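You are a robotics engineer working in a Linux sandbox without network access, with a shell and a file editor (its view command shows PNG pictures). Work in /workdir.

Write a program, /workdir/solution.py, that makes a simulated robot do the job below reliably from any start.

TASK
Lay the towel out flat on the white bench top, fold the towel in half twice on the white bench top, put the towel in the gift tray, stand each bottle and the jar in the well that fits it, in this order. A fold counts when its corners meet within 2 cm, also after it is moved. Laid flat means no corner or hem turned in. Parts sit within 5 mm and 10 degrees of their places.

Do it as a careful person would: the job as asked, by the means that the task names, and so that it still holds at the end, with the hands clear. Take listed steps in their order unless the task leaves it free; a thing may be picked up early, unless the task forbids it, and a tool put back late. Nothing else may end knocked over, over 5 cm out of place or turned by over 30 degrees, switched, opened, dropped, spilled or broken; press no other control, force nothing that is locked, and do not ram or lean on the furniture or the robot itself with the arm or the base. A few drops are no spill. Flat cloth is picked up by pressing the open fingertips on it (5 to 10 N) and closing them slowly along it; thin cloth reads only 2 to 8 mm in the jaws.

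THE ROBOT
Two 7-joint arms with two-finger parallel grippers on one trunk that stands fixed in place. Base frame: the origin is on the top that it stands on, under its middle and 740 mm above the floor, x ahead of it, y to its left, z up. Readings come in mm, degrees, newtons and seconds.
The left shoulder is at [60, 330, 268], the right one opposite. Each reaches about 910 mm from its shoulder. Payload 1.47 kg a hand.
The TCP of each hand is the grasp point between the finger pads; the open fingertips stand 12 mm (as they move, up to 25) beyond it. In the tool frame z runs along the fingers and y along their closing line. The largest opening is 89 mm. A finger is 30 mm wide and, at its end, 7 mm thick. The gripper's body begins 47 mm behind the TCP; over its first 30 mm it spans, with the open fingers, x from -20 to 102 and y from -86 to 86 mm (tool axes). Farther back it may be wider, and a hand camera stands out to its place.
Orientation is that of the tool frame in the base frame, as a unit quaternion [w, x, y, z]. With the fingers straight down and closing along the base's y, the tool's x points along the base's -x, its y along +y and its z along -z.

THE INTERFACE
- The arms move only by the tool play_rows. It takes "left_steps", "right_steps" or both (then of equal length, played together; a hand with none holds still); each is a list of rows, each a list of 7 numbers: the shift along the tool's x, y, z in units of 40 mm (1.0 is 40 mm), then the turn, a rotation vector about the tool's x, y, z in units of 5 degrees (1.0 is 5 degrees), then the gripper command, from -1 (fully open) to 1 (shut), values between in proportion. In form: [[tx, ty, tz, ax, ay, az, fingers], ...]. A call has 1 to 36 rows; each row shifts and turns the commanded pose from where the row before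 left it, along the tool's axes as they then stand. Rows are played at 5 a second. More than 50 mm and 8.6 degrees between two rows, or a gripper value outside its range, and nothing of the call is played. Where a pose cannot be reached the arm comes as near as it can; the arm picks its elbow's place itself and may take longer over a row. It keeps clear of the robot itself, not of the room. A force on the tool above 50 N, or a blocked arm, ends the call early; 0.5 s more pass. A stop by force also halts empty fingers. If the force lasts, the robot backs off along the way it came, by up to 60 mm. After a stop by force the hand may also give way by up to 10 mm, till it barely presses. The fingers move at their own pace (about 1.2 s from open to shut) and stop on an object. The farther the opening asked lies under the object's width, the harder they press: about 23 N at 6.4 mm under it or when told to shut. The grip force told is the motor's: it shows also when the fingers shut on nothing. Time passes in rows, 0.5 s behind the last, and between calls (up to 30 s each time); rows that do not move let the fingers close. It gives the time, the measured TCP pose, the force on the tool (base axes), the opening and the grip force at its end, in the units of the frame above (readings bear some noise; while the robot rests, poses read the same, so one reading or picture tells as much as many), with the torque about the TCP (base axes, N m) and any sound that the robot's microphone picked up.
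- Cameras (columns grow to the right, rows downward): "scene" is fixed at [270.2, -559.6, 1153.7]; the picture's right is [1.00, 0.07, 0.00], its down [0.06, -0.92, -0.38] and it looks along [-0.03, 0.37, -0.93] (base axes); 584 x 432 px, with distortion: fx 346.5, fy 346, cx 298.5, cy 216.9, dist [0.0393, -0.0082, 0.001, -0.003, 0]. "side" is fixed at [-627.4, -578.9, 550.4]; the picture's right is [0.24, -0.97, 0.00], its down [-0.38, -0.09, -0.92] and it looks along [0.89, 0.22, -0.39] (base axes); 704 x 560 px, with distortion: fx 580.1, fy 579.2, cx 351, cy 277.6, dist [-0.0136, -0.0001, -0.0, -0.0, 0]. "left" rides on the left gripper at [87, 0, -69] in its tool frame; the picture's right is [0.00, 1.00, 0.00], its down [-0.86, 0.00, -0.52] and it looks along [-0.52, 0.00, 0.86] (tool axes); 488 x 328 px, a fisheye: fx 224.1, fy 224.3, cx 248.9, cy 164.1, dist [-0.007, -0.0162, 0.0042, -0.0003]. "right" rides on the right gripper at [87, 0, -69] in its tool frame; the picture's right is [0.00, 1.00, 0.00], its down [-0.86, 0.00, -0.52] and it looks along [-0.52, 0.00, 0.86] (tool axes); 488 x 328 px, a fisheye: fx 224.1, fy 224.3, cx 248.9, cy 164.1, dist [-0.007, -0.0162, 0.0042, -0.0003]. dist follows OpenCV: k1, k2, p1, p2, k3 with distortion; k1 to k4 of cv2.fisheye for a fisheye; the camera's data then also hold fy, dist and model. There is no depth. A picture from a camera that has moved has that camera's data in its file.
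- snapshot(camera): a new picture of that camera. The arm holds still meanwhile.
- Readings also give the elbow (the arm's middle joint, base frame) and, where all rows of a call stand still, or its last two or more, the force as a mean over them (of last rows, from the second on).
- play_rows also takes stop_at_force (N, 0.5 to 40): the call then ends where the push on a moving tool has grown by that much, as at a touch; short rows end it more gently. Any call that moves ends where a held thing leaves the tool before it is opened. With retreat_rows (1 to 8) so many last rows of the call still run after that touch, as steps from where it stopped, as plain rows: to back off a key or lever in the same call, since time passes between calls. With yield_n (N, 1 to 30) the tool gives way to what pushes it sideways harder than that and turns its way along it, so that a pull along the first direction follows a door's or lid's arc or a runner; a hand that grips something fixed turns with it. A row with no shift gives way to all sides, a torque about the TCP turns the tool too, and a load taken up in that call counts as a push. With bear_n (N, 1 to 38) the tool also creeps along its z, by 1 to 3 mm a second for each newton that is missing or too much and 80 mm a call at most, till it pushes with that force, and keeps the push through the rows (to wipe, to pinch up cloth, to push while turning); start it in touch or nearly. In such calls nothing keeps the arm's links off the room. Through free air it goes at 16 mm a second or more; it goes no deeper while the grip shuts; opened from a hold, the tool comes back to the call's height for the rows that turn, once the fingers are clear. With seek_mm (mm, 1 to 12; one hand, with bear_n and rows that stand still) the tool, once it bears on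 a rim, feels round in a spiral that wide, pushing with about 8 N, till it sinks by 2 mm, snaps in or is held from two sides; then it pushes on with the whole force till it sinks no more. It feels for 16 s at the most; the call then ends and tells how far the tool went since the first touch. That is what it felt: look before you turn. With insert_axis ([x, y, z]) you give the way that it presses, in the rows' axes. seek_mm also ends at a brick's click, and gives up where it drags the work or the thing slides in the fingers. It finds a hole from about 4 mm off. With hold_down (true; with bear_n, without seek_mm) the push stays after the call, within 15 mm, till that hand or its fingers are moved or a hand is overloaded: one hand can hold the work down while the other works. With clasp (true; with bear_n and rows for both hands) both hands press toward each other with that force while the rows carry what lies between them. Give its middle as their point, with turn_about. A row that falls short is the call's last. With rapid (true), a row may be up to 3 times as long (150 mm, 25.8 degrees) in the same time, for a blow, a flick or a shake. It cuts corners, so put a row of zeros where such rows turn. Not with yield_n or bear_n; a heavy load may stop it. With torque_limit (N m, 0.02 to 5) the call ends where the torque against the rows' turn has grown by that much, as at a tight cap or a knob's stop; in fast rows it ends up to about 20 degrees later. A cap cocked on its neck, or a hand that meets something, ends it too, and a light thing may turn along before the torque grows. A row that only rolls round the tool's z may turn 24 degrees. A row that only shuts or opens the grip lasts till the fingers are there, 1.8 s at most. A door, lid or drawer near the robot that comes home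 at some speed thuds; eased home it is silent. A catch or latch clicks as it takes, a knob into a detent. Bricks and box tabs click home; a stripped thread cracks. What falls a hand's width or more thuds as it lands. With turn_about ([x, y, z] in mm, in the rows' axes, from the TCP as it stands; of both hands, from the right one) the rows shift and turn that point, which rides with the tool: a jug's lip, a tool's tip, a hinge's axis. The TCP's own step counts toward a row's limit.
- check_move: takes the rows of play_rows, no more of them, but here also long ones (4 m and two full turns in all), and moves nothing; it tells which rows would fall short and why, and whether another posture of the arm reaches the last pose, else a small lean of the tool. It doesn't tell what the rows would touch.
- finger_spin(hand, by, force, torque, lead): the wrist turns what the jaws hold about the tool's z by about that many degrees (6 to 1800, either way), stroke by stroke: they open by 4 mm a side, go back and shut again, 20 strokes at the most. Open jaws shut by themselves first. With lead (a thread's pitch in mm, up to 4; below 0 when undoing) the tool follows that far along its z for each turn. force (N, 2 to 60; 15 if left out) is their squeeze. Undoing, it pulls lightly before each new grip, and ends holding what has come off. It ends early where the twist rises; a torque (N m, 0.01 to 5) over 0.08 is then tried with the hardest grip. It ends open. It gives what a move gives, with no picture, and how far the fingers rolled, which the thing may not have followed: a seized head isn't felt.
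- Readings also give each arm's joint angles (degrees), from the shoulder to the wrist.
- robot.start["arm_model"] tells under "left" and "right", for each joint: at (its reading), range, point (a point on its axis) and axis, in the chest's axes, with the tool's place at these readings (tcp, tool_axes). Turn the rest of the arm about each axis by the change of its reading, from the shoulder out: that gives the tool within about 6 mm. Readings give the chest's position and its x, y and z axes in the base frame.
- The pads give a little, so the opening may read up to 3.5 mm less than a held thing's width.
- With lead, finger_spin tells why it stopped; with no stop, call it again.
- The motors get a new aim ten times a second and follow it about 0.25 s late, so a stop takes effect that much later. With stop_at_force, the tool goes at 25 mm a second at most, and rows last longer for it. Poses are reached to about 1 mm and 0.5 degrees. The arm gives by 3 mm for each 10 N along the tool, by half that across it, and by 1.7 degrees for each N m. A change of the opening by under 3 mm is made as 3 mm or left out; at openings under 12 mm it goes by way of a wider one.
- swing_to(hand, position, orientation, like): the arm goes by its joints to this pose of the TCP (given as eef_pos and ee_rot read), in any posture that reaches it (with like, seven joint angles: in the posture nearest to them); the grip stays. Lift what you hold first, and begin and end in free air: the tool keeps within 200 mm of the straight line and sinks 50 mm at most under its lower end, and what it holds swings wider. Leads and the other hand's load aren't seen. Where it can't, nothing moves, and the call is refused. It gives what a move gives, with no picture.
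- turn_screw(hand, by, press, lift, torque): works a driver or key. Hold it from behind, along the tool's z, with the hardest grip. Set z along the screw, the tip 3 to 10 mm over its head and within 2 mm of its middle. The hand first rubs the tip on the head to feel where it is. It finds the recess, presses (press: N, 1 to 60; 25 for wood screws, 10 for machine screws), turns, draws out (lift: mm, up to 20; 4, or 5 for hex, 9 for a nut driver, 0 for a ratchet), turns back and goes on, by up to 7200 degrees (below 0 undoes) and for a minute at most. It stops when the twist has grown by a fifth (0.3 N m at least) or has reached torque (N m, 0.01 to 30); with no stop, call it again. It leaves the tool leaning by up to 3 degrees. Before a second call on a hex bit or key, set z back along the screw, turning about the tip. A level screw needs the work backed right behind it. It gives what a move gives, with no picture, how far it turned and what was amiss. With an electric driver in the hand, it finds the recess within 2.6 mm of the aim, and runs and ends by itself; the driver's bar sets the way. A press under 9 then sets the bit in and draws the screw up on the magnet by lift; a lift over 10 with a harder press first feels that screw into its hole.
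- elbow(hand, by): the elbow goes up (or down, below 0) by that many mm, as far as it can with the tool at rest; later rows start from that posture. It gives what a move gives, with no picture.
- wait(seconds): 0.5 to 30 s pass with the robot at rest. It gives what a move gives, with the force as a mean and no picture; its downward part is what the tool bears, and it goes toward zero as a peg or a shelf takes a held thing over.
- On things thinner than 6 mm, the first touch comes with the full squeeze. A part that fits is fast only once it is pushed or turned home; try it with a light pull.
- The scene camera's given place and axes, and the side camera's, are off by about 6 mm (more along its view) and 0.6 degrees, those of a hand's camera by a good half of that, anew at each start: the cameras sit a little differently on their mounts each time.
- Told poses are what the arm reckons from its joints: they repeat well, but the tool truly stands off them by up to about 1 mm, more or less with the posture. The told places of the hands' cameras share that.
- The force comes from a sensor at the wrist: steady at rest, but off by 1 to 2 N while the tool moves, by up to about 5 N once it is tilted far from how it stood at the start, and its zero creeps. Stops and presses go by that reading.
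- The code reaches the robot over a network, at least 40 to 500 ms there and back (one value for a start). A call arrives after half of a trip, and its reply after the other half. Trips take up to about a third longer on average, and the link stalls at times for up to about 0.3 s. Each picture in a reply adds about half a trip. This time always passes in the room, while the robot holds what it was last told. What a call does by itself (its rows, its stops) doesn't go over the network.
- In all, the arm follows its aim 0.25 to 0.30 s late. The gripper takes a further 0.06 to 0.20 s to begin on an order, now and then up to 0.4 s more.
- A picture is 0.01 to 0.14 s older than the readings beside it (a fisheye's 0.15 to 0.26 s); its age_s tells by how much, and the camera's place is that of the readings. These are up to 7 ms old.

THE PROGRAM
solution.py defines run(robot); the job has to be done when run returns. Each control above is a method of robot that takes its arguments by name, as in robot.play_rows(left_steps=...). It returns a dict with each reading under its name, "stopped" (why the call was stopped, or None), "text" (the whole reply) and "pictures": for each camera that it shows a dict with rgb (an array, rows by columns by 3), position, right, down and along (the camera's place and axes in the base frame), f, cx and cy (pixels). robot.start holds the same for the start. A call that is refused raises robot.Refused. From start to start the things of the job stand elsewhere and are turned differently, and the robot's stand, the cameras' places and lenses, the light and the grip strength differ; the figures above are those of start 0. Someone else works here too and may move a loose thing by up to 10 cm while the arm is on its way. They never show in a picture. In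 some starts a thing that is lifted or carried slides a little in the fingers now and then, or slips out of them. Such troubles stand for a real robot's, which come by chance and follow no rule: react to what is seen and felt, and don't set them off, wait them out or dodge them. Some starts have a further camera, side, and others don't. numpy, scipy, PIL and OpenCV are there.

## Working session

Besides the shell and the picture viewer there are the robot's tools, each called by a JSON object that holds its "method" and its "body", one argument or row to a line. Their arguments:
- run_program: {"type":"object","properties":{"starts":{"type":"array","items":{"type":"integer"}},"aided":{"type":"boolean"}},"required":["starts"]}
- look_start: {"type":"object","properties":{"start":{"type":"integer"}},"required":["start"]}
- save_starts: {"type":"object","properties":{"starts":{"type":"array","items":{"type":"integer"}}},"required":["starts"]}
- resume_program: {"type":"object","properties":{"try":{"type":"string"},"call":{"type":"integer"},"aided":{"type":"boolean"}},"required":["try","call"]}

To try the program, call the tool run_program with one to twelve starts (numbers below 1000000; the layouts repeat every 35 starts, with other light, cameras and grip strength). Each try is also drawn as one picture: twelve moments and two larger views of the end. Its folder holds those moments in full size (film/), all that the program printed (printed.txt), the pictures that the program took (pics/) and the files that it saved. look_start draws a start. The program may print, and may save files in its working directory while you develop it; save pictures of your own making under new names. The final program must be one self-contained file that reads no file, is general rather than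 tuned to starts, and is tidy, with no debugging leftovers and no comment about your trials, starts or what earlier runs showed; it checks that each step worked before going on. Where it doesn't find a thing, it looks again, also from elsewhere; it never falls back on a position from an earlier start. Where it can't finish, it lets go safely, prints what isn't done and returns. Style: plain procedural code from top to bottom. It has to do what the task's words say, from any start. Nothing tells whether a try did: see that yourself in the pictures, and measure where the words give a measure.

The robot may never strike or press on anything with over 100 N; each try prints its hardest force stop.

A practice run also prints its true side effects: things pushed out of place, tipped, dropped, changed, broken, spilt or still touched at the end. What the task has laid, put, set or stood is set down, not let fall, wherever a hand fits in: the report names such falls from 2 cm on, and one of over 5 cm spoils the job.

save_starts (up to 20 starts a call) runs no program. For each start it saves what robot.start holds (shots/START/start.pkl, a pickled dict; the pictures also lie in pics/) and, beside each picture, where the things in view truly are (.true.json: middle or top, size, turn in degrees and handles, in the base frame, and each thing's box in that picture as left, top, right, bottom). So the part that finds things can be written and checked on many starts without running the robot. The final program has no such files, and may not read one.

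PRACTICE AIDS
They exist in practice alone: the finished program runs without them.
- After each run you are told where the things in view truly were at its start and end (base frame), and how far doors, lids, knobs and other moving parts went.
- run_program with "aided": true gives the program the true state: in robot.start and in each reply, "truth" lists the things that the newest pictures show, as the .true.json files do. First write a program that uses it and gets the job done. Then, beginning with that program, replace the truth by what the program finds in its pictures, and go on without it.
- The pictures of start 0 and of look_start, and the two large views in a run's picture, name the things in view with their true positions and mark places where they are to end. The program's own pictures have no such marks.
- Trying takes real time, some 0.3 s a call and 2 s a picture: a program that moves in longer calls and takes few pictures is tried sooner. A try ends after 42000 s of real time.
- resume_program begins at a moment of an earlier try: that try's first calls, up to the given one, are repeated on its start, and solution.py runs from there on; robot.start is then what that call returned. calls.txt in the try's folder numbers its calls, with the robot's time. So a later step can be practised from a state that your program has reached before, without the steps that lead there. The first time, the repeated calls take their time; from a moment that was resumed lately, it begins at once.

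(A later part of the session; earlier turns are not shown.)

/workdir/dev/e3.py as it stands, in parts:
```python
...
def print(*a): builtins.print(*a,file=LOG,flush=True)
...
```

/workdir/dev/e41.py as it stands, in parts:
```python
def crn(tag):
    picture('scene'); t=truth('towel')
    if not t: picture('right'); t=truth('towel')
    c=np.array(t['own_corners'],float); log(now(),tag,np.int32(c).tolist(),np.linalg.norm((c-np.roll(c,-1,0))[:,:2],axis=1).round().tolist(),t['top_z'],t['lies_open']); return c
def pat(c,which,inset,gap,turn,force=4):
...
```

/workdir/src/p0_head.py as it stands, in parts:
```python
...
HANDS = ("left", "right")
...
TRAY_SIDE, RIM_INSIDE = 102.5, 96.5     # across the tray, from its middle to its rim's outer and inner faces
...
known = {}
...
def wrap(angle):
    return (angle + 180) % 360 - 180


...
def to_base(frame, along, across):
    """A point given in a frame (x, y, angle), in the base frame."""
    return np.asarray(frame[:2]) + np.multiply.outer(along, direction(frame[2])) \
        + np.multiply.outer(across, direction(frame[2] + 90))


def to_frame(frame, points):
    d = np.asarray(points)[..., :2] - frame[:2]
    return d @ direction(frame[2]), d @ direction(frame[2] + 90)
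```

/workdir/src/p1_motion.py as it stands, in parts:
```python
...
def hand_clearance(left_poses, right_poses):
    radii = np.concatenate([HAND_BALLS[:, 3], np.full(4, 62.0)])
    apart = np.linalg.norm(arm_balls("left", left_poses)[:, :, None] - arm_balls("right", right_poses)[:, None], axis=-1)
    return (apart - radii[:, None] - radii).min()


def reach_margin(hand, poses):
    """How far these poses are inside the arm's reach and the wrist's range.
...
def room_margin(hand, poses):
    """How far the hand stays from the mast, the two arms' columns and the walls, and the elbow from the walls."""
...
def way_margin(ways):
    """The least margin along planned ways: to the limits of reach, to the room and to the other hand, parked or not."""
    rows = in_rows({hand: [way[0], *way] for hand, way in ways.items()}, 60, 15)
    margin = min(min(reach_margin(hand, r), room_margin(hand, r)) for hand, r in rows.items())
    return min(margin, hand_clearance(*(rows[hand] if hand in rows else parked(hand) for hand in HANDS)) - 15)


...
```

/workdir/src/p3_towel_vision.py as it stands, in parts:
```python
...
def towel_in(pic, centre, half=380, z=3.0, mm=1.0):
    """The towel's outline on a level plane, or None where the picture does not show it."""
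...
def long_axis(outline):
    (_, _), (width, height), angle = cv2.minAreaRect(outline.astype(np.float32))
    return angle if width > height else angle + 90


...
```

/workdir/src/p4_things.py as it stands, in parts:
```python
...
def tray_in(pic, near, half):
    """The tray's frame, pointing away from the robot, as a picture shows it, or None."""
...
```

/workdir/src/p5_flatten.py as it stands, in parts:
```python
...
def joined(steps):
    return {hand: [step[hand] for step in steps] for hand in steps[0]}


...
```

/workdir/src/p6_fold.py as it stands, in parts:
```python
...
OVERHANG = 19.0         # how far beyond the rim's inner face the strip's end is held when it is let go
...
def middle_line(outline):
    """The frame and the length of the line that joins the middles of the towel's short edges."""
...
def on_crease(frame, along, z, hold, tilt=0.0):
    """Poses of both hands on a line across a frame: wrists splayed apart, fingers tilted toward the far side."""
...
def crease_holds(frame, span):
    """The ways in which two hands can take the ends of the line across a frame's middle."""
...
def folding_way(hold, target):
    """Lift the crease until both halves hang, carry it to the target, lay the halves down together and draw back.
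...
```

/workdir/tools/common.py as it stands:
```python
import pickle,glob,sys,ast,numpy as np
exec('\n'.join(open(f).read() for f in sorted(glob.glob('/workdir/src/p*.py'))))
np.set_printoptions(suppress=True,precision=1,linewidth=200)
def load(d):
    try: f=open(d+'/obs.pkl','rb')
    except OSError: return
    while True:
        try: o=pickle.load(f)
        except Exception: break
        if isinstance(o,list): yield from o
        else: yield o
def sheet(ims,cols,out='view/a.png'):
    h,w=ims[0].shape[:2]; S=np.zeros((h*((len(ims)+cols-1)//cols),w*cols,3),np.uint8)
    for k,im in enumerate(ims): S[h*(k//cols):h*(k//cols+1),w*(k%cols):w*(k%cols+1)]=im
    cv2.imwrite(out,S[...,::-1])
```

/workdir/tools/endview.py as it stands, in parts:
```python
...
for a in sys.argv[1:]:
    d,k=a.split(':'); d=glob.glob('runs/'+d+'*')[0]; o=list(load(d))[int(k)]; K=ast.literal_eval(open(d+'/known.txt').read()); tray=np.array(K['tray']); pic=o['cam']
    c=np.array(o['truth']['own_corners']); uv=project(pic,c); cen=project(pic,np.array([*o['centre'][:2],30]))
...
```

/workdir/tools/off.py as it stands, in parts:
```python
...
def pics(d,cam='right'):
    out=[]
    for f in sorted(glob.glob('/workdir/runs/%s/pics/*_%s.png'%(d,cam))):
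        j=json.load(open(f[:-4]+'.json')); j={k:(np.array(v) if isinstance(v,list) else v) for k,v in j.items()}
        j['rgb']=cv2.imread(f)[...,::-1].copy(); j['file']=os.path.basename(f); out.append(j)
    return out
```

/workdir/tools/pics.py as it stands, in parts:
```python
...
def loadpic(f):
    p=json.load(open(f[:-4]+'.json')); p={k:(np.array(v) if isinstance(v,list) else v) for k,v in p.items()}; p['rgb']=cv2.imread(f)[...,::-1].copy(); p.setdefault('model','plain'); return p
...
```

```bash
cd /workdir && cat > /tmp/a.py <<'E'
import sys; sys.argv=['x']
__name__='x'; exec(open('tools/pics.py').read())
tray=(360,-600,0); known.update(places={},tray=np.array(tray,float)); known['bench']=np.array([*to_base(tray,-40,350),tray[2]])
for n in (83,104,145,164,183,227,248,312,332,355):
    pic=loadpic('runs/099_start62/pics/%03d_right.png'%n); t=towel_in(pic,pic['position'][:2]); frame,length=middle_line(t['outline'])
    best=[]
    for hold in crease_holds(frame,length-40):
        w=joined([on_crease(hold['frame'],0,z,hold) for z in (28,130)])
        best.append((way_margin(w),hold['frame'][2],hold['splay'],list(hold['yaws'].values()),[(int(reach_margin(h,np.array(w[h]))),int(room_margin(h,np.array(w[h])))) for h in HANDS],hand_clearance(np.array(w['left']),np.array(w['right']))))
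    b=max(best,key=lambda b:b[0]); print(n,frame,'%.0f %.0f'%b[:2],b[2],np.int32(b[3]),b[4],'%.0f'%b[5])
E
python3 /tmp/a.py
```

```text
83 [447.6 -27.9  85.9] 47 86 -8 [-270   90] [(120, 76), (60, 60)] 62
104 [450.  -63.6 -83.4] 56 -83 -8 [-90 270] [(55, 68), (81, 110)] 78
145 [451.  -53.3 -86.7] 48 -87 -8 [-89 270] [(47, 56), (101, 91)] 80
164 [450.3 -25.2  86. ] 46 86 -8 [-270   90] [(119, 79), (60, 58)] 61
183 [445.5 -51.1 -87.5] 53 -87 -8 [-90 269] [(52, 62), (106, 84)] 78
227 [460.1 -23.7  84.2] 48 84 -8 [-270   90] [(109, 89), (63, 48)] 66
248 [448.5 -44.4 -89.2] 51 -89 -8 [-90 270] [(51, 59), (114, 83)] 69
312 [452.2 -25.   86.2] 45 86 -8 [-270   90] [(120, 80), (59, 55)] 60
332 [457.8 -49.6 -87.4] 43 -87 -8 [-90 270] [(42, 49), (102, 95)] 76
355 [424.1 -84.3 -80.6] 64 -81 -8 [-90 270] [(63, 86), (74, 101)] 107
```

```bash
cd /workdir && cat > /tmp/a.py <<'E'
import sys; sys.argv=['x']
__name__='x'; exec(open('tools/pics.py').read())
tray=(360,-600,0); known.update(places={},tray=np.array(tray,float)); known['bench']=np.array([*to_base(tray,-40,350),tray[2]])
for n in (83,145):
    pic=loadpic('runs/099_start62/pics/%03d_right.png'%n); t=towel_in(pic,pic['position'][:2]); frame,length=middle_line(t['outline'])
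    for hold in crease_holds(frame,length-40):
        w=joined([on_crease(hold['frame'],0,z,hold) for z in (28,130)])
        target = np.array([*to_base(tray, -30, RIM_INSIDE - OVERHANG + length / 2), tray[2]])
        print(n,int(hold['frame'][2]),hold['splay'],np.int32(list(hold['yaws'].values())),[(int(reach_margin(h,np.array(w[h]))),int(room_margin(h,np.array(w[h])))) for h in HANDS],int(hand_clearance(np.array(w['left']),np.array(w['right']))),int(way_margin(folding_way(hold,target))))
E
python3 /tmp/a.py
```

```text
83 85 0 [-270  -89] [(105, 62), (60, -22)] 83 -180
83 85 8 [-270  -89] [(85, 50), (26, -34)] 105 -188
83 85 16 [-270  -89] [(72, 40), (-7, -44)] 131 -196
83 85 -8 [-270  -89] [(120, 76), (69, -8)] 61 -173
83 85 0 [-90 -89] [(104, 120), (60, -22)] 83 -22
83 85 8 [-90 -89] [(85, 83), (26, -34)] 105 -34
83 85 16 [-90 -89] [(72, 46), (-7, -44)] 131 -44
83 85 -8 [-90 -89] [(163, 146), (69, -8)] 61 -8
83 85 0 [-270   90] [(105, 62), (55, 35)] 83 -180
83 85 8 [-270   90] [(85, 50), (26, -2)] 105 -188
83 85 16 [-270   90] [(72, 40), (-7, -38)] 131 -196
83 85 -8 [-270   90] [(120, 76), (60, 60)] 61 -173
83 -94 0 [ 90 270] [(20, -22), (104, 62)] 66 -398
83 -94 8 [ 90 270] [(-14, -34), (89, 50)] 88 -412
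83 -94 16 [ 90 270] [(-49, -44), (82, 40)] 111 -423
83 -94 -8 [ 90 270] [(54, -8), (137, 76)] 44 -384
83 -94 0 [-90 270] [(20, 35), (104, 62)] 66 -398
83 -94 8 [-90 270] [(-14, -2), (89, 50)] 88 -412
83 -94 16 [-90 270] [(-49, -38), (82, 40)] 111 -423
83 -94 -8 [-90 270] [(53, 60), (137, 76)] 44 -384
83 -94 0 [90 90] [(20, -22), (105, 120)] 66 -22
83 -94 8 [90 90] [(-14, -34), (89, 83)] 88 -34
83 -94 16 [90 90] [(-49, -44), (82, 46)] 111 -64
83 -94 -8 [90 90] [(54, -8), (162, 146)] 44 -8
145 -86 0 [ 90 270] [(16, -26), (104, 78)] 105 -398
145 -86 8 [ 90 270] [(-15, -39), (81, 68)] 140 -412
145 -86 16 [ 90 270] [(-48, -49), (66, 58)] 157 -423
145 -86 -8 [ 90 270] [(47, -12), (101, 91)] 80 -384
145 -86 0 [-89 270] [(16, 30), (104, 78)] 105 -398
145 -86 8 [-89 270] [(-15, -6), (81, 68)] 140 -412
145 -86 16 [-89 270] [(-48, -43), (66, 58)] 157 -423
145 -86 -8 [-89 270] [(47, 56), (101, 91)] 80 -384
145 -86 0 [90 90] [(16, -26), (105, 131)] 105 -26
145 -86 8 [90 90] [(-15, -39), (81, 95)] 140 -39
145 -86 16 [90 90] [(-48, -49), (66, 61)] 149 -63
145 -86 -8 [90 90] [(47, -12), (164, 155)] 80 -12
145 93 0 [-270  -90] [(105, 78), (57, -26)] 46 -181
145 93 8 [-270  -90] [(91, 68), (20, -39)] 51 -188
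145 93 16 [-270  -90] [(85, 58), (-15, -49)] 78 -196
145 93 -8 [-270  -90] [(151, 91), (66, -12)] 24 -173
145 93 0 [-90 -90] [(104, 131), (57, -26)] 46 -26
145 93 8 [-90 -90] [(91, 95), (20, -39)] 51 -39
145 93 16 [-90 -90] [(85, 61), (-15, -49)] 78 -49
145 93 -8 [-90 -90] [(161, 151), (66, -12)] 24 -12
145 93 0 [-270   90] [(105, 78), (32, 30)] 46 -181
145 93 8 [-270   90] [(91, 68), (20, -6)] 51 -188
145 93 16 [-270   90] [(85, 58), (-15, -43)] 78 -196
145 93 -8 [-270   90] [(151, 91), (36, 56)] 24 -173
```

```bash
cd /workdir && grep -H -E "packet|slide" runs/0{77,88,92,93,95}*/log.txt | cut -c1-220; python3 - <<'E'
import cv2,numpy as np
ims=[cv2.imread('runs/099_start62/pics/%d_right.png'%n) for n in (400,403,413,420,426,429)]
cv2.imwrite('view/a.png',np.vstack([np.hstack(ims[:3]),np.hstack(ims[3:])]))
E
cat src/p4_things.py
```

```text
runs/077_start0/log.txt:[c16 260s] packet True [-39.3, 400.5] [142.9, 223.7] fill 0.94 89.6 true [-41.5, 401.5] 9
runs/077_start0/log.txt:[c27 294s] packet True [-44.3, 35.7] [140.4, 195.0] fill 0.90 61.5 true [-43.5, 36.5] 6
runs/077_start0/log.txt:[c31 303s]  slide [12.5, -35.2, -64.7] [[68, 63, 27], [70, 68, 22], [71, 68, 15], [72, 70, 10]] 8
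runs/077_start0/log.txt:[c33 305s] packet True [-31.2, 1.8] [145.0, 209.1] fill 0.89 1.7 true [-29.4, 2.5] 8
runs/088_start48/log.txt:[c14 293s] packet True [-42.3, 259.0] [147.0, 226.0] fill 0.92 90.0 true [-43.1, 256.0] 21
runs/088_start48/log.txt:[c28 326s] packet True [-55.0, 33.5] [142.0, 213.1] fill 0.85 53.4 true [-57.9, 27.0] 14
runs/088_start48/log.txt:[c33 335s]  slide [26.6, -30.3, -56.5] [[60, 60, 8], [58, 59, 13], [68, 67, 13], [58, 66, 33]] 13
runs/088_start48/log.txt:[c35 337s] packet True [-30.2, -2.0] [147.7, 215.2] fill 0.84 1.1 true [-33.9, -2.0] 13
runs/088_start48/log.txt:[c42 348s]  slide [3.8, 1.7, -1.2] [[67, 60, 8], [64, 59, 13], [75, 66, 13], [65, 66, 33]] 13
runs/088_start48/log.txt:[c45 352s] packet True [-27.7, -0.1] [146.6, 219.1] fill 0.85 -1.3 true [-31.9, 0.0] 13
runs/092_start104/log.txt:[c107 252s] packet True [27.1, 318.3] [139.7, 224.5] fill 0.95 136.1 true [24.3, 315.9] 15
runs/092_start104/log.txt:[c118 286s] packet True [-23.5, 33.3] [140.0, 214.0] fill 0.90 90.0 true [-24.6, 33.8] 16
runs/092_start104/log.txt:[c122 295s]  slide [19.8, -30.7, -48.0] [[64, 58, 30], [74, 61, 15], [66, 69, 14], [67, 76, 8]] 19
runs/092_start104/log.txt:[c124 297s] packet True [-31.6, -0.1] [146.4, 218.5] fill 0.91 45.0 true [-31.7, 1.3] 19
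runs/093_start61/log.txt:[c122 313s] packet True [30.8, 397.8] [141.0, 221.0] fill 0.96 90.0 true [30.9, 398.3] 9
runs/093_start61/log.txt:[c218 574s] packet True [28.8, 410.7] [140.5, 225.6] fill 0.95 87.6 true [29.9, 410.3] 16
runs/095_start56/log.txt:[c94 248s]  slide [-0.0, 10.0, 0.0] [[-27, 90, 44], [-13, 92, 40], [-24, 503, 3], [-30, 500, 9]] 413
runs/095_start56/log.txt:[c110 290s] packet True [31.3, 405.0] [147.0, 227.1] fill 0.93 92.1 true [30.2, 401.4] 21
runs/095_start56/log.txt:[c132 340s] packet True [-34.1, 35.9] [145.4, 211.4] fill 0.87 47.6 true [-35.7, 34.1] 21
runs/095_start56/log.txt:[c139 355s]  slide [3.1, -35.5, -50.6] [[75, 64, 26], [56, 61, 28], [74, 63, 8], [69, 63, 14]] 19
runs/095_start56/log.txt:[c141 356s] packet True [-31.6, 1.0] [145.5, 219.1] fill 0.88 0.3 true [-31.7, 0.1] 19
# ---------------------------------------------------------------- seeing the tray and the containers

def tint(pic, colour):
    """For each pixel, how much it has of a colour: 0 for none, about 1 for the full colour."""
    red, green, blue = np.moveaxis(balanced(pic), -1, 0)
    amount = {"wood": 6 * np.minimum(red - green, green - blue), "teal": 4.5 * (np.minimum(green, blue) - red),
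              "purple": 6 * np.minimum(blue - red, 3 * (red - green))}[colour]
    return np.maximum(amount, 0) * unhidden(pic)


def contrast(plane, mm, shape, frame, band):
    """For each point of a plane, how much higher the values are just inside a shape round it than just outside."""
    offsets = grid([0, 0], mm * np.ceil((np.hypot(*shape[:2]) / 2 + np.hypot(*frame[:2]) + band) / mm), mm)
    beyond = [abs(c) - side / 2 + shape[2] for c, side in zip(to_frame(frame, offsets), shape)]
    distance = np.hypot(*np.maximum(beyond, 0)) + np.minimum(np.maximum(*beyond), 0) - shape[2]
    inside, outside = (abs(distance - sense * band / 2) < band / 2 for sense in (-1, 1))
    return cv2.filter2D(plane, -1, inside / inside.sum() - outside / outside.sum())


def spot(plane, points, shape, angles, band):
    """Where a shape stands out most among the values at a grid of points: its contrast and its frame."""
    responses = np.array([contrast(plane, points[0, 1, 0] - points[0, 0, 0], shape, [0, 0, angle], band) for angle in angles])
    turn, *peak = np.unravel_index(responses.argmax(), responses.shape)
    return responses.max(), np.array([*points[tuple(peak)], angles[turn]])


def fit_rim(pic, image, shape, frame, top, foot, reaches):
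    """Fit a shape to the rim where an image falls off outward. Returns its frame, the share that fits and its growth.

    The rim is seen at the height top, except where the shape's side faces the camera: there it is seen at foot.
    """
    ways = direction(np.arange(2.5, 360, 5)).T
    rim = resampled(np.sign(ways) * (np.array(shape[:2]) / 2 - shape[2]) + shape[2] * ways)
    slope = np.roll(rim, -1, 0) - np.roll(rim, 1, 0)
    outward = np.degrees(np.arctan2(-slope[:, 0], slope[:, 1]))
    frame, growth = np.array(frame, float), 0.0
    for reach in reaches:
        normals, spokes = direction(outward + frame[2]).T, to_base([0, 0, frame[2]], *rim.T)
        points = frame[:2] + spokes + growth * normals
        z = np.where(((pic["position"][:2] - points) * normals).sum(1) > 0, foot, top)[:, None, None]
        ticks = np.arange(-reach - 2, reach + 2.1, 0.25)
        lines = points[:, None] + ticks[:, None] * normals[:, None]
        fall = -np.gradient(cv2.GaussianBlur(sample(pic, image, lines, z), (0, 0), 3, sigmaY=1), axis=1)[:, 8:-8]
        offsets = ticks[8:-8][fall.argmax(1)]
        usable = (fall.max(1) > 0.006) & (sample(pic, unhidden(pic), lines, z).min(1) > 0.99)
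        lever = np.radians(spokes[:, 0] * normals[:, 1] - spokes[:, 1] * normals[:, 0])
        effect = np.column_stack([normals, lever, np.ones(len(rim))])
        weights = usable * 1.0
        for width in (4, 2, 1, 0.7, 0.7):
            change = np.linalg.solve((effect.T * weights) @ effect + 0.02 * np.eye(4), (effect.T * weights) @ offsets)
            weights = usable / (1 + ((offsets - effect @ change) / width) ** 2) ** 2
        frame, growth = frame + change[:3], growth + change[3]
    return frame, (weights > 0.1).mean(), growth


def tray_in(pic, near, half):
    """The tray's frame, pointing away from the robot, as a picture shows it, or None."""
    wood, points = tint(pic, "wood"), grid(near, half, 5)
    plane = sample(pic, np.minimum(2 * wood, 1), points, TRAY_HEIGHT)
    clarity, frame = spot(plane, points, TRAY_SHAPE, range(-90, 90, 3), 20)
    if clarity < 0.4:
        return None
    if pic["model"] != "fisheye":
        return frame
    frame, share, growth = fit_rim(pic, wood, TRAY_SHAPE, frame, TRAY_HEIGHT, 0, (10, 3))
    return frame if share > 0.4 and abs(growth) < 6 else None


def tray_unmoved(pic):
    frame, share, _ = fit_rim(pic, tint(pic, "wood"), TRAY_SHAPE, known["tray"], TRAY_HEIGHT, 0, (10, 3))
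    along, across = to_frame(known["tray"], frame)
    return share > 0.3 and abs(along) < 6 and abs(across) < 2.5 and abs(frame[2] - known["tray"][2]) < 1.5


def well_in(pic, name):
    """The frame of the well that fits a container, as a picture shows it, or None."""
    dark = -2 * balanced(pic)[..., 0]
    points = grid(to_base(known["tray"], WELLS_ALONG, 0), 105, 0.75)
    shape = np.add(CONTAINERS[name]["body"], [WELL_PLAY, WELL_PLAY, WELL_PLAY / 2])
    frame = spot(sample(pic, dark, points, TRAY_HEIGHT), points, shape, [known["tray"][2] + 90], 2.0)[1]
    frame, share, growth = fit_rim(pic, dark, shape, frame, TRAY_HEIGHT, TRAY_HEIGHT, (2.5, 1.5))
    return np.array([*frame[:2], known["tray"][2] + 90]) if share > 0.7 and abs(growth) < 1.8 else None


def cap_colour(pic, name, points, z):
    """How much a picture has of a container's cap's colour at points of a level plane over the bench (0 to 1)."""
    along, across = to_frame(known["bench"], points)
    over_bench = (abs(along) < BENCH_SIZE[0] / 2 + 30) & (abs(across) < BENCH_SIZE[1] / 2 + 30)
    return sample(pic, np.minimum(2 * tint(pic, CONTAINERS[name]["colour"]), 1), points, z) * over_bench


def cap_in(pic, name, near, half, floor=0.0, rough=False):
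    """The frame of a container that stands on the bench, or at the height floor, as a picture shows its cap, or None."""
    kind, points = CONTAINERS[name], grid(near, half, 2)
    top, foot = floor + kind["height"], floor + kind["height"] - kind["skirt"]
    angles = [0] if is_round(name) else range(0, 180, 15)
    clarity, frame = spot(cap_colour(pic, name, points, (top + foot) / 2), points, kind["cap"], angles, 10)
    if clarity < 0.4 or rough:
        return frame if clarity >= 0.4 else None
    frame, share, growth = fit_rim(pic, tint(pic, kind["colour"]), kind["cap"], frame, top, foot, (6, 3, 2))
    _, green, blue = sample(pic, balanced(pic), grid(frame, 7, 1), top).mean((0, 1))
    pale_label = kind["colour"] == "purple" and green > 0.7 * blue
    return frame if share > 0.6 and abs(growth) < 2.5 and not pale_label else None


def lying_in(pic, name, near, half, floor=0.0):
    """The frame, pointing to the cap, and the width of a container that a picture shows on its side, or (None, 0)."""
    kind, mm = CONTAINERS[name], 2.0 if half < 250 else 4.0
    points, z = grid(near, half, mm), floor + kind["body"][1] / 2
    caps, bodies = cap_colour(pic, name, points, z), sample(pic, balanced(pic) @ np.float32(kind["shade"]), points, z)
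    length, best = kind["height"] - kind["skirt"], (0.28, None, 0)
    for side, angle in itertools.product((0,) if is_round(name) else (0, 1), range(0, 360, 10)):
        cap = contrast(caps, mm, (kind["skirt"], kind["cap"][side], 1), [*length / 2 * direction(angle), angle], 6)
        body = contrast(bodies, mm, (length, kind["body"][side], 1), [*-kind["skirt"] / 2 * direction(angle), angle], 6)
        response = np.sqrt(np.maximum(cap, 0) * np.maximum(body, 0))
        if response.max() > best[0]:
            best = response.max(), np.array([*points.reshape(-1, 2)[response.argmax()], angle]), kind["body"][side]
    return best[1:]


def is_round(name):
    return CONTAINERS[name]["body"][0] == CONTAINERS[name]["body"][1]


def look_at_tray():
    """Measure the tray from above, after finding it again if it is not where it was."""
    for attempt in range(4):
        pic = look_down(to_base(known["tray"], 20, 0), 340, known["tray"][2] + np.array([90, -90]), ["right"])[1]
        frame = tray_in(pic, known["tray"][:2], 330)
        if frame is not None:
            known["tray"] = frame
            return pic
        travel({})
        known["tray"] = search_tray()
    raise Trouble("the tray is not to be seen")


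def search_tray():
    """The tray's rough frame, from the fixed camera or else from the right hand's."""
    frame = tray_in(picture("scene"), (400, -300), 700)
    for turn in (0, 40, -40):
        if frame is None:
            point = SHOULDER["right"][:2] + 300 * direction(turn)
            travel({"right": view_pose("right", point, 480, turn)}, height=300)
            frame = tray_in(picture("right"), point, 500)
        if frame is None:
            frame = tray_in(picture("scene"), (400, -300), 700)
    if frame is None:
        raise Trouble("the tray is not to be seen")
    return frame


def calibrate_right_camera():
    """Find how the right camera sits on its mount: the offset with which all views put the wells at the same places.

    Returns these places.
    """
    def places(offset):
        found = []
        for pic, wells in views:
            true = remounted(pic, offset)
            rays = (wells - pic["position"]) @ camera_axes(pic) @ camera_axes(true).T
            found.append(true["position"] + rays * (TRAY_HEIGHT - true["position"][2]) / rays[:, 2:])
        return np.array(found)

    def disagreement(offset):
        spread = places(offset) - places(offset).mean(0)
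        return np.concatenate([spread.ravel() / 0.3, offset / ([3.5] * 3 + [0.4] * 3)])

    for _ in range(3):
        views = []
        for along, height, turn in (0, 380, 90), (-140, 235, 90), (0, 235, 90), (0, 235, 0), (0, 235, -90), (-140, 235, -90):
            point = to_base(known["tray"], WELLS_ALONG + along, 0)
            pic = look_down(point, height, [known["tray"][2] + turn], ["right"])[1]
            wells = [well_in(pic, name) for name in CONTAINERS]
            if all(well is not None for well in wells):
                views.append((pic, np.array([[*well[:2], TRAY_HEIGHT] for well in wells])))
        fit = least_squares(disagreement, np.zeros(6)) if len(views) > 3 else None
        if fit and abs(fit.fun).max() < 6:
            known["mount"]["right"] = fit.x
            return places(fit.x).mean(0)
        look_at_tray()
    raise Trouble("the wells are not to be seen")


def note_bench():
    known["bench"] = np.array([*to_base(known["tray"], *BENCH_FROM_TRAY), known["tray"][2]])
    known["places"].clear()


def survey():
    """Find the tray, its wells and the bench on which it stands square."""
    known["tray"] = search_tray()
    note_bench()
    look_at_tray()
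    wells = calibrate_right_camera()
    look_at_tray()
    note_bench()
    known["wells"] = {name: to_frame(known["tray"], well) for name, well in zip(CONTAINERS, wells)}
    return True
```

View /workdir/view/a.png

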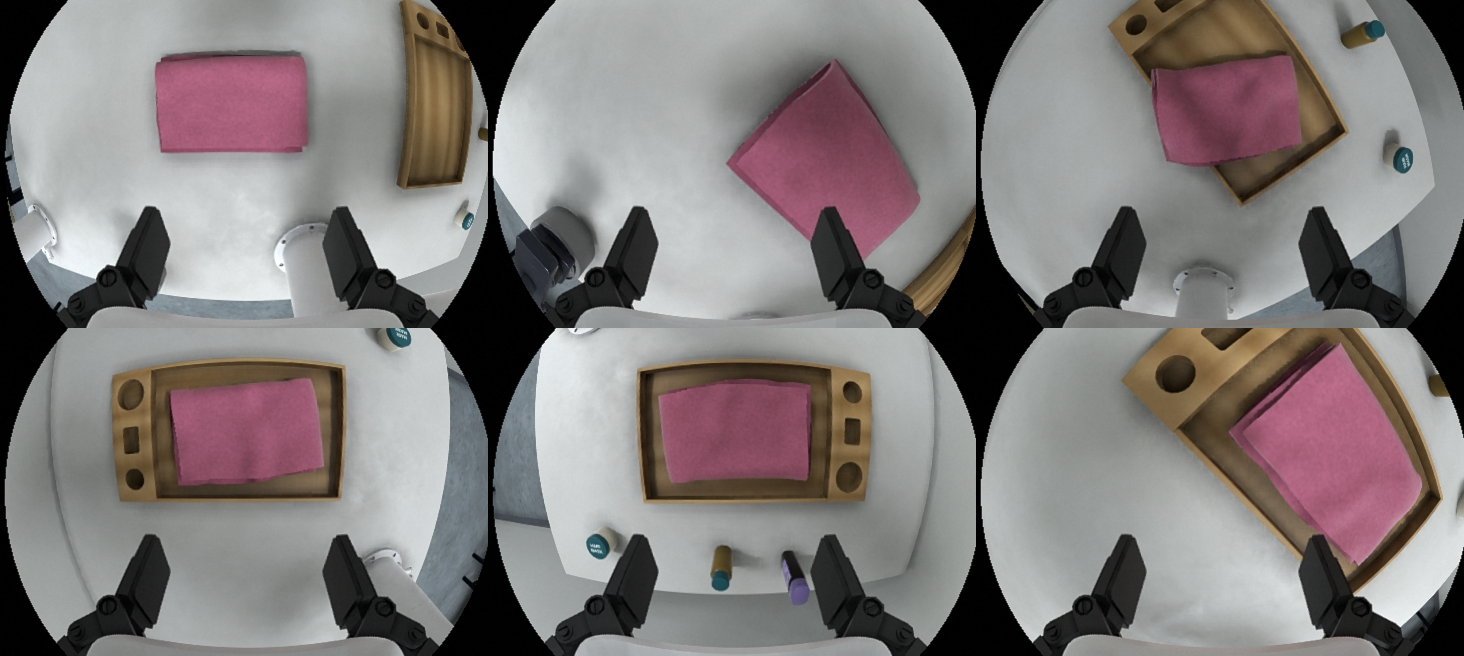

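```bash
cd /workdir && cat > tools/centre.py <<'E'
import sys; args=sys.argv[1:]; sys.argv=['x']
__name__='x'; exec(open('/workdir/tools/pics.py').read())
def rep(tag,pic,tray,true,z):
    t=towel_in(pic,true[:2],330,z)
    if t is None or t['area']>40000 or not t['whole']: return
    c,s,_=cv2.minAreaRect(t['outline'].astype(np.float32)); a=long_axis(t['outline']); a=tray[2]+45+wrap(2*(a-tray[2]-45))/2
    F=np.array([*true[:2],a]); o=np.column_stack(to_frame(F,t['outline']))
    med=[np.median(o[(abs(o[:,1-k])<(50,85)[k])&(sg*o[:,k]>0),k]) for k in (0,1) for sg in (-1,1)]
    print(tag,'z%d ang %.0f'%(z,a-tray[2]),'rect',np.array(to_frame(F,np.array(c))),'centroid',np.array(to_frame(F,t['centre'])),'edges',np.array(med))
for d in args:
    if os.path.exists(d+'/known.txt'):
        tray=np.array(eval(open(d+'/known.txt').read())['tray'])
        for o in load(d):
            if o['tag']=='top' and o['truth'] and o['truth']['lies_open']<0.31 and abs(o['cam']['position'][2]-330)<9:
                true=np.array(o['truth']['centre']); rep('%s c%d'%(d[5:],o['call']),o['cam'],tray,true,22 if to_frame(tray,true)[1]<100 else 15)
E
python3 tools/centre.py runs/07[4-7]* runs/088* runs/09*; cat > /tmp/a.py <<'E'
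import sys; sys.argv=['x']
exec(open('tools/centre.py').read())
pic=loadpic('runs/099_start62/pics/426_right.png'); tr=tray_in(pic,np.array([360,-600]),330); print(tr)
rep('099',pic,tr,to_base(tr,-28,2),22)
E
python3 /tmp/a.py
```

```text
074_start4 c15 z22 ang 56 rect [3.6 3. ] centroid [7.3 3.1] edges [-92.  103.8 -62.8  71.1]
075_start4 c15 z22 ang 53 rect [5.7 1.2] centroid [6.4 0.4] edges [-94.3 104.9 -66.8  71.1]
075_start4 c21 z22 ang 2 rect [-3.4  0.6] centroid [2.  1.5] edges [-99.2 100.4 -67.8  71.4]
077_start0 c16 z15 ang 90 rect [-1.  -3.5] centroid [-1.  -2.2] edges [-110.   107.   -71.1   66.7]
077_start0 c27 z22 ang 62 rect [-2.   0.4] centroid [-1.4  0.6] edges [-100.7   96.7  -64.5   67.9]
077_start0 c33 z22 ang 2 rect [-2.5 -1.7] centroid [-1.8 -0.7] edges [-103.5   99.   -67.8   65.9]
088_start48 c14 z15 ang 91 rect [ 1.  -3.9] centroid [ 3.  -0.9] edges [-108.   112.8  -70.    68.3]
088_start48 c28 z22 ang 54 rect [1.9 2.9] centroid [6.6 2. ] edges [-99.4 108.7 -64.3  73.9]
088_start48 c35 z22 ang 1 rect [-1.8  0.3] centroid [ 3.6 -0.1] edges [-100.   102.   -66.6   68.5]
088_start48 c45 z22 ang -1 rect [-1.8  0.2] centroid [ 4.1 -0. ] edges [-102.1  104.   -66.2   70. ]
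092_start104 c107 z15 ang 91 rect [ 2.3 -2.5] centroid [ 2.3 -2.8] edges [-106.8  113.1  -71.2   65.4]
092_start104 c118 z22 ang 45 rect [1.5 0.5] centroid [ 0.6 -1.4] edges [-106.  107.  -69.   67.]
092_start104 c124 z22 ang -0 rect [-2.8 -1.1] centroid [ 0.2 -1.4] edges [-108.9  105.4  -69.3   70. ]
093_start61 c122 z15 ang 90 rect [-1.5 -1.5] centroid [-0.5  0.1] edges [-110.  108.  -68.   69.]
093_start61 c218 z15 ang 88 rect [-1.3  0.2] centroid [0.3 1. ] edges [-110.1  110.2  -67.5   69.3]
095_start56 c110 z15 ang 92 rect [ 1.8 -4.8] centroid [ 3.5 -1.3] edges [-109.4  114.1  -71.1   68.3]
095_start56 c141 z22 ang 0 rect [-1.2 -0.2] centroid [0.2 0.9] edges [-103.6  105.   -66.2   68. ]
097_start56 c46 z15 ang 91 rect [ 1.3 -4.5] centroid [ 3.2 -0.8] edges [-109.8  113.3  -70.    68.4]
098_start56 c47 z15 ang 91 rect [ 0.  -4.4] centroid [ 1.3 -1.8] edges [-110.1  111.3  -69.7   66.5]
[ 357.1 -602.7    0.2]
099 z22 ang 1 rect [-4.6 -0.9] centroid [-2.1 -0.8] edges [-107.8  100.7  -67.9   67.6]
```

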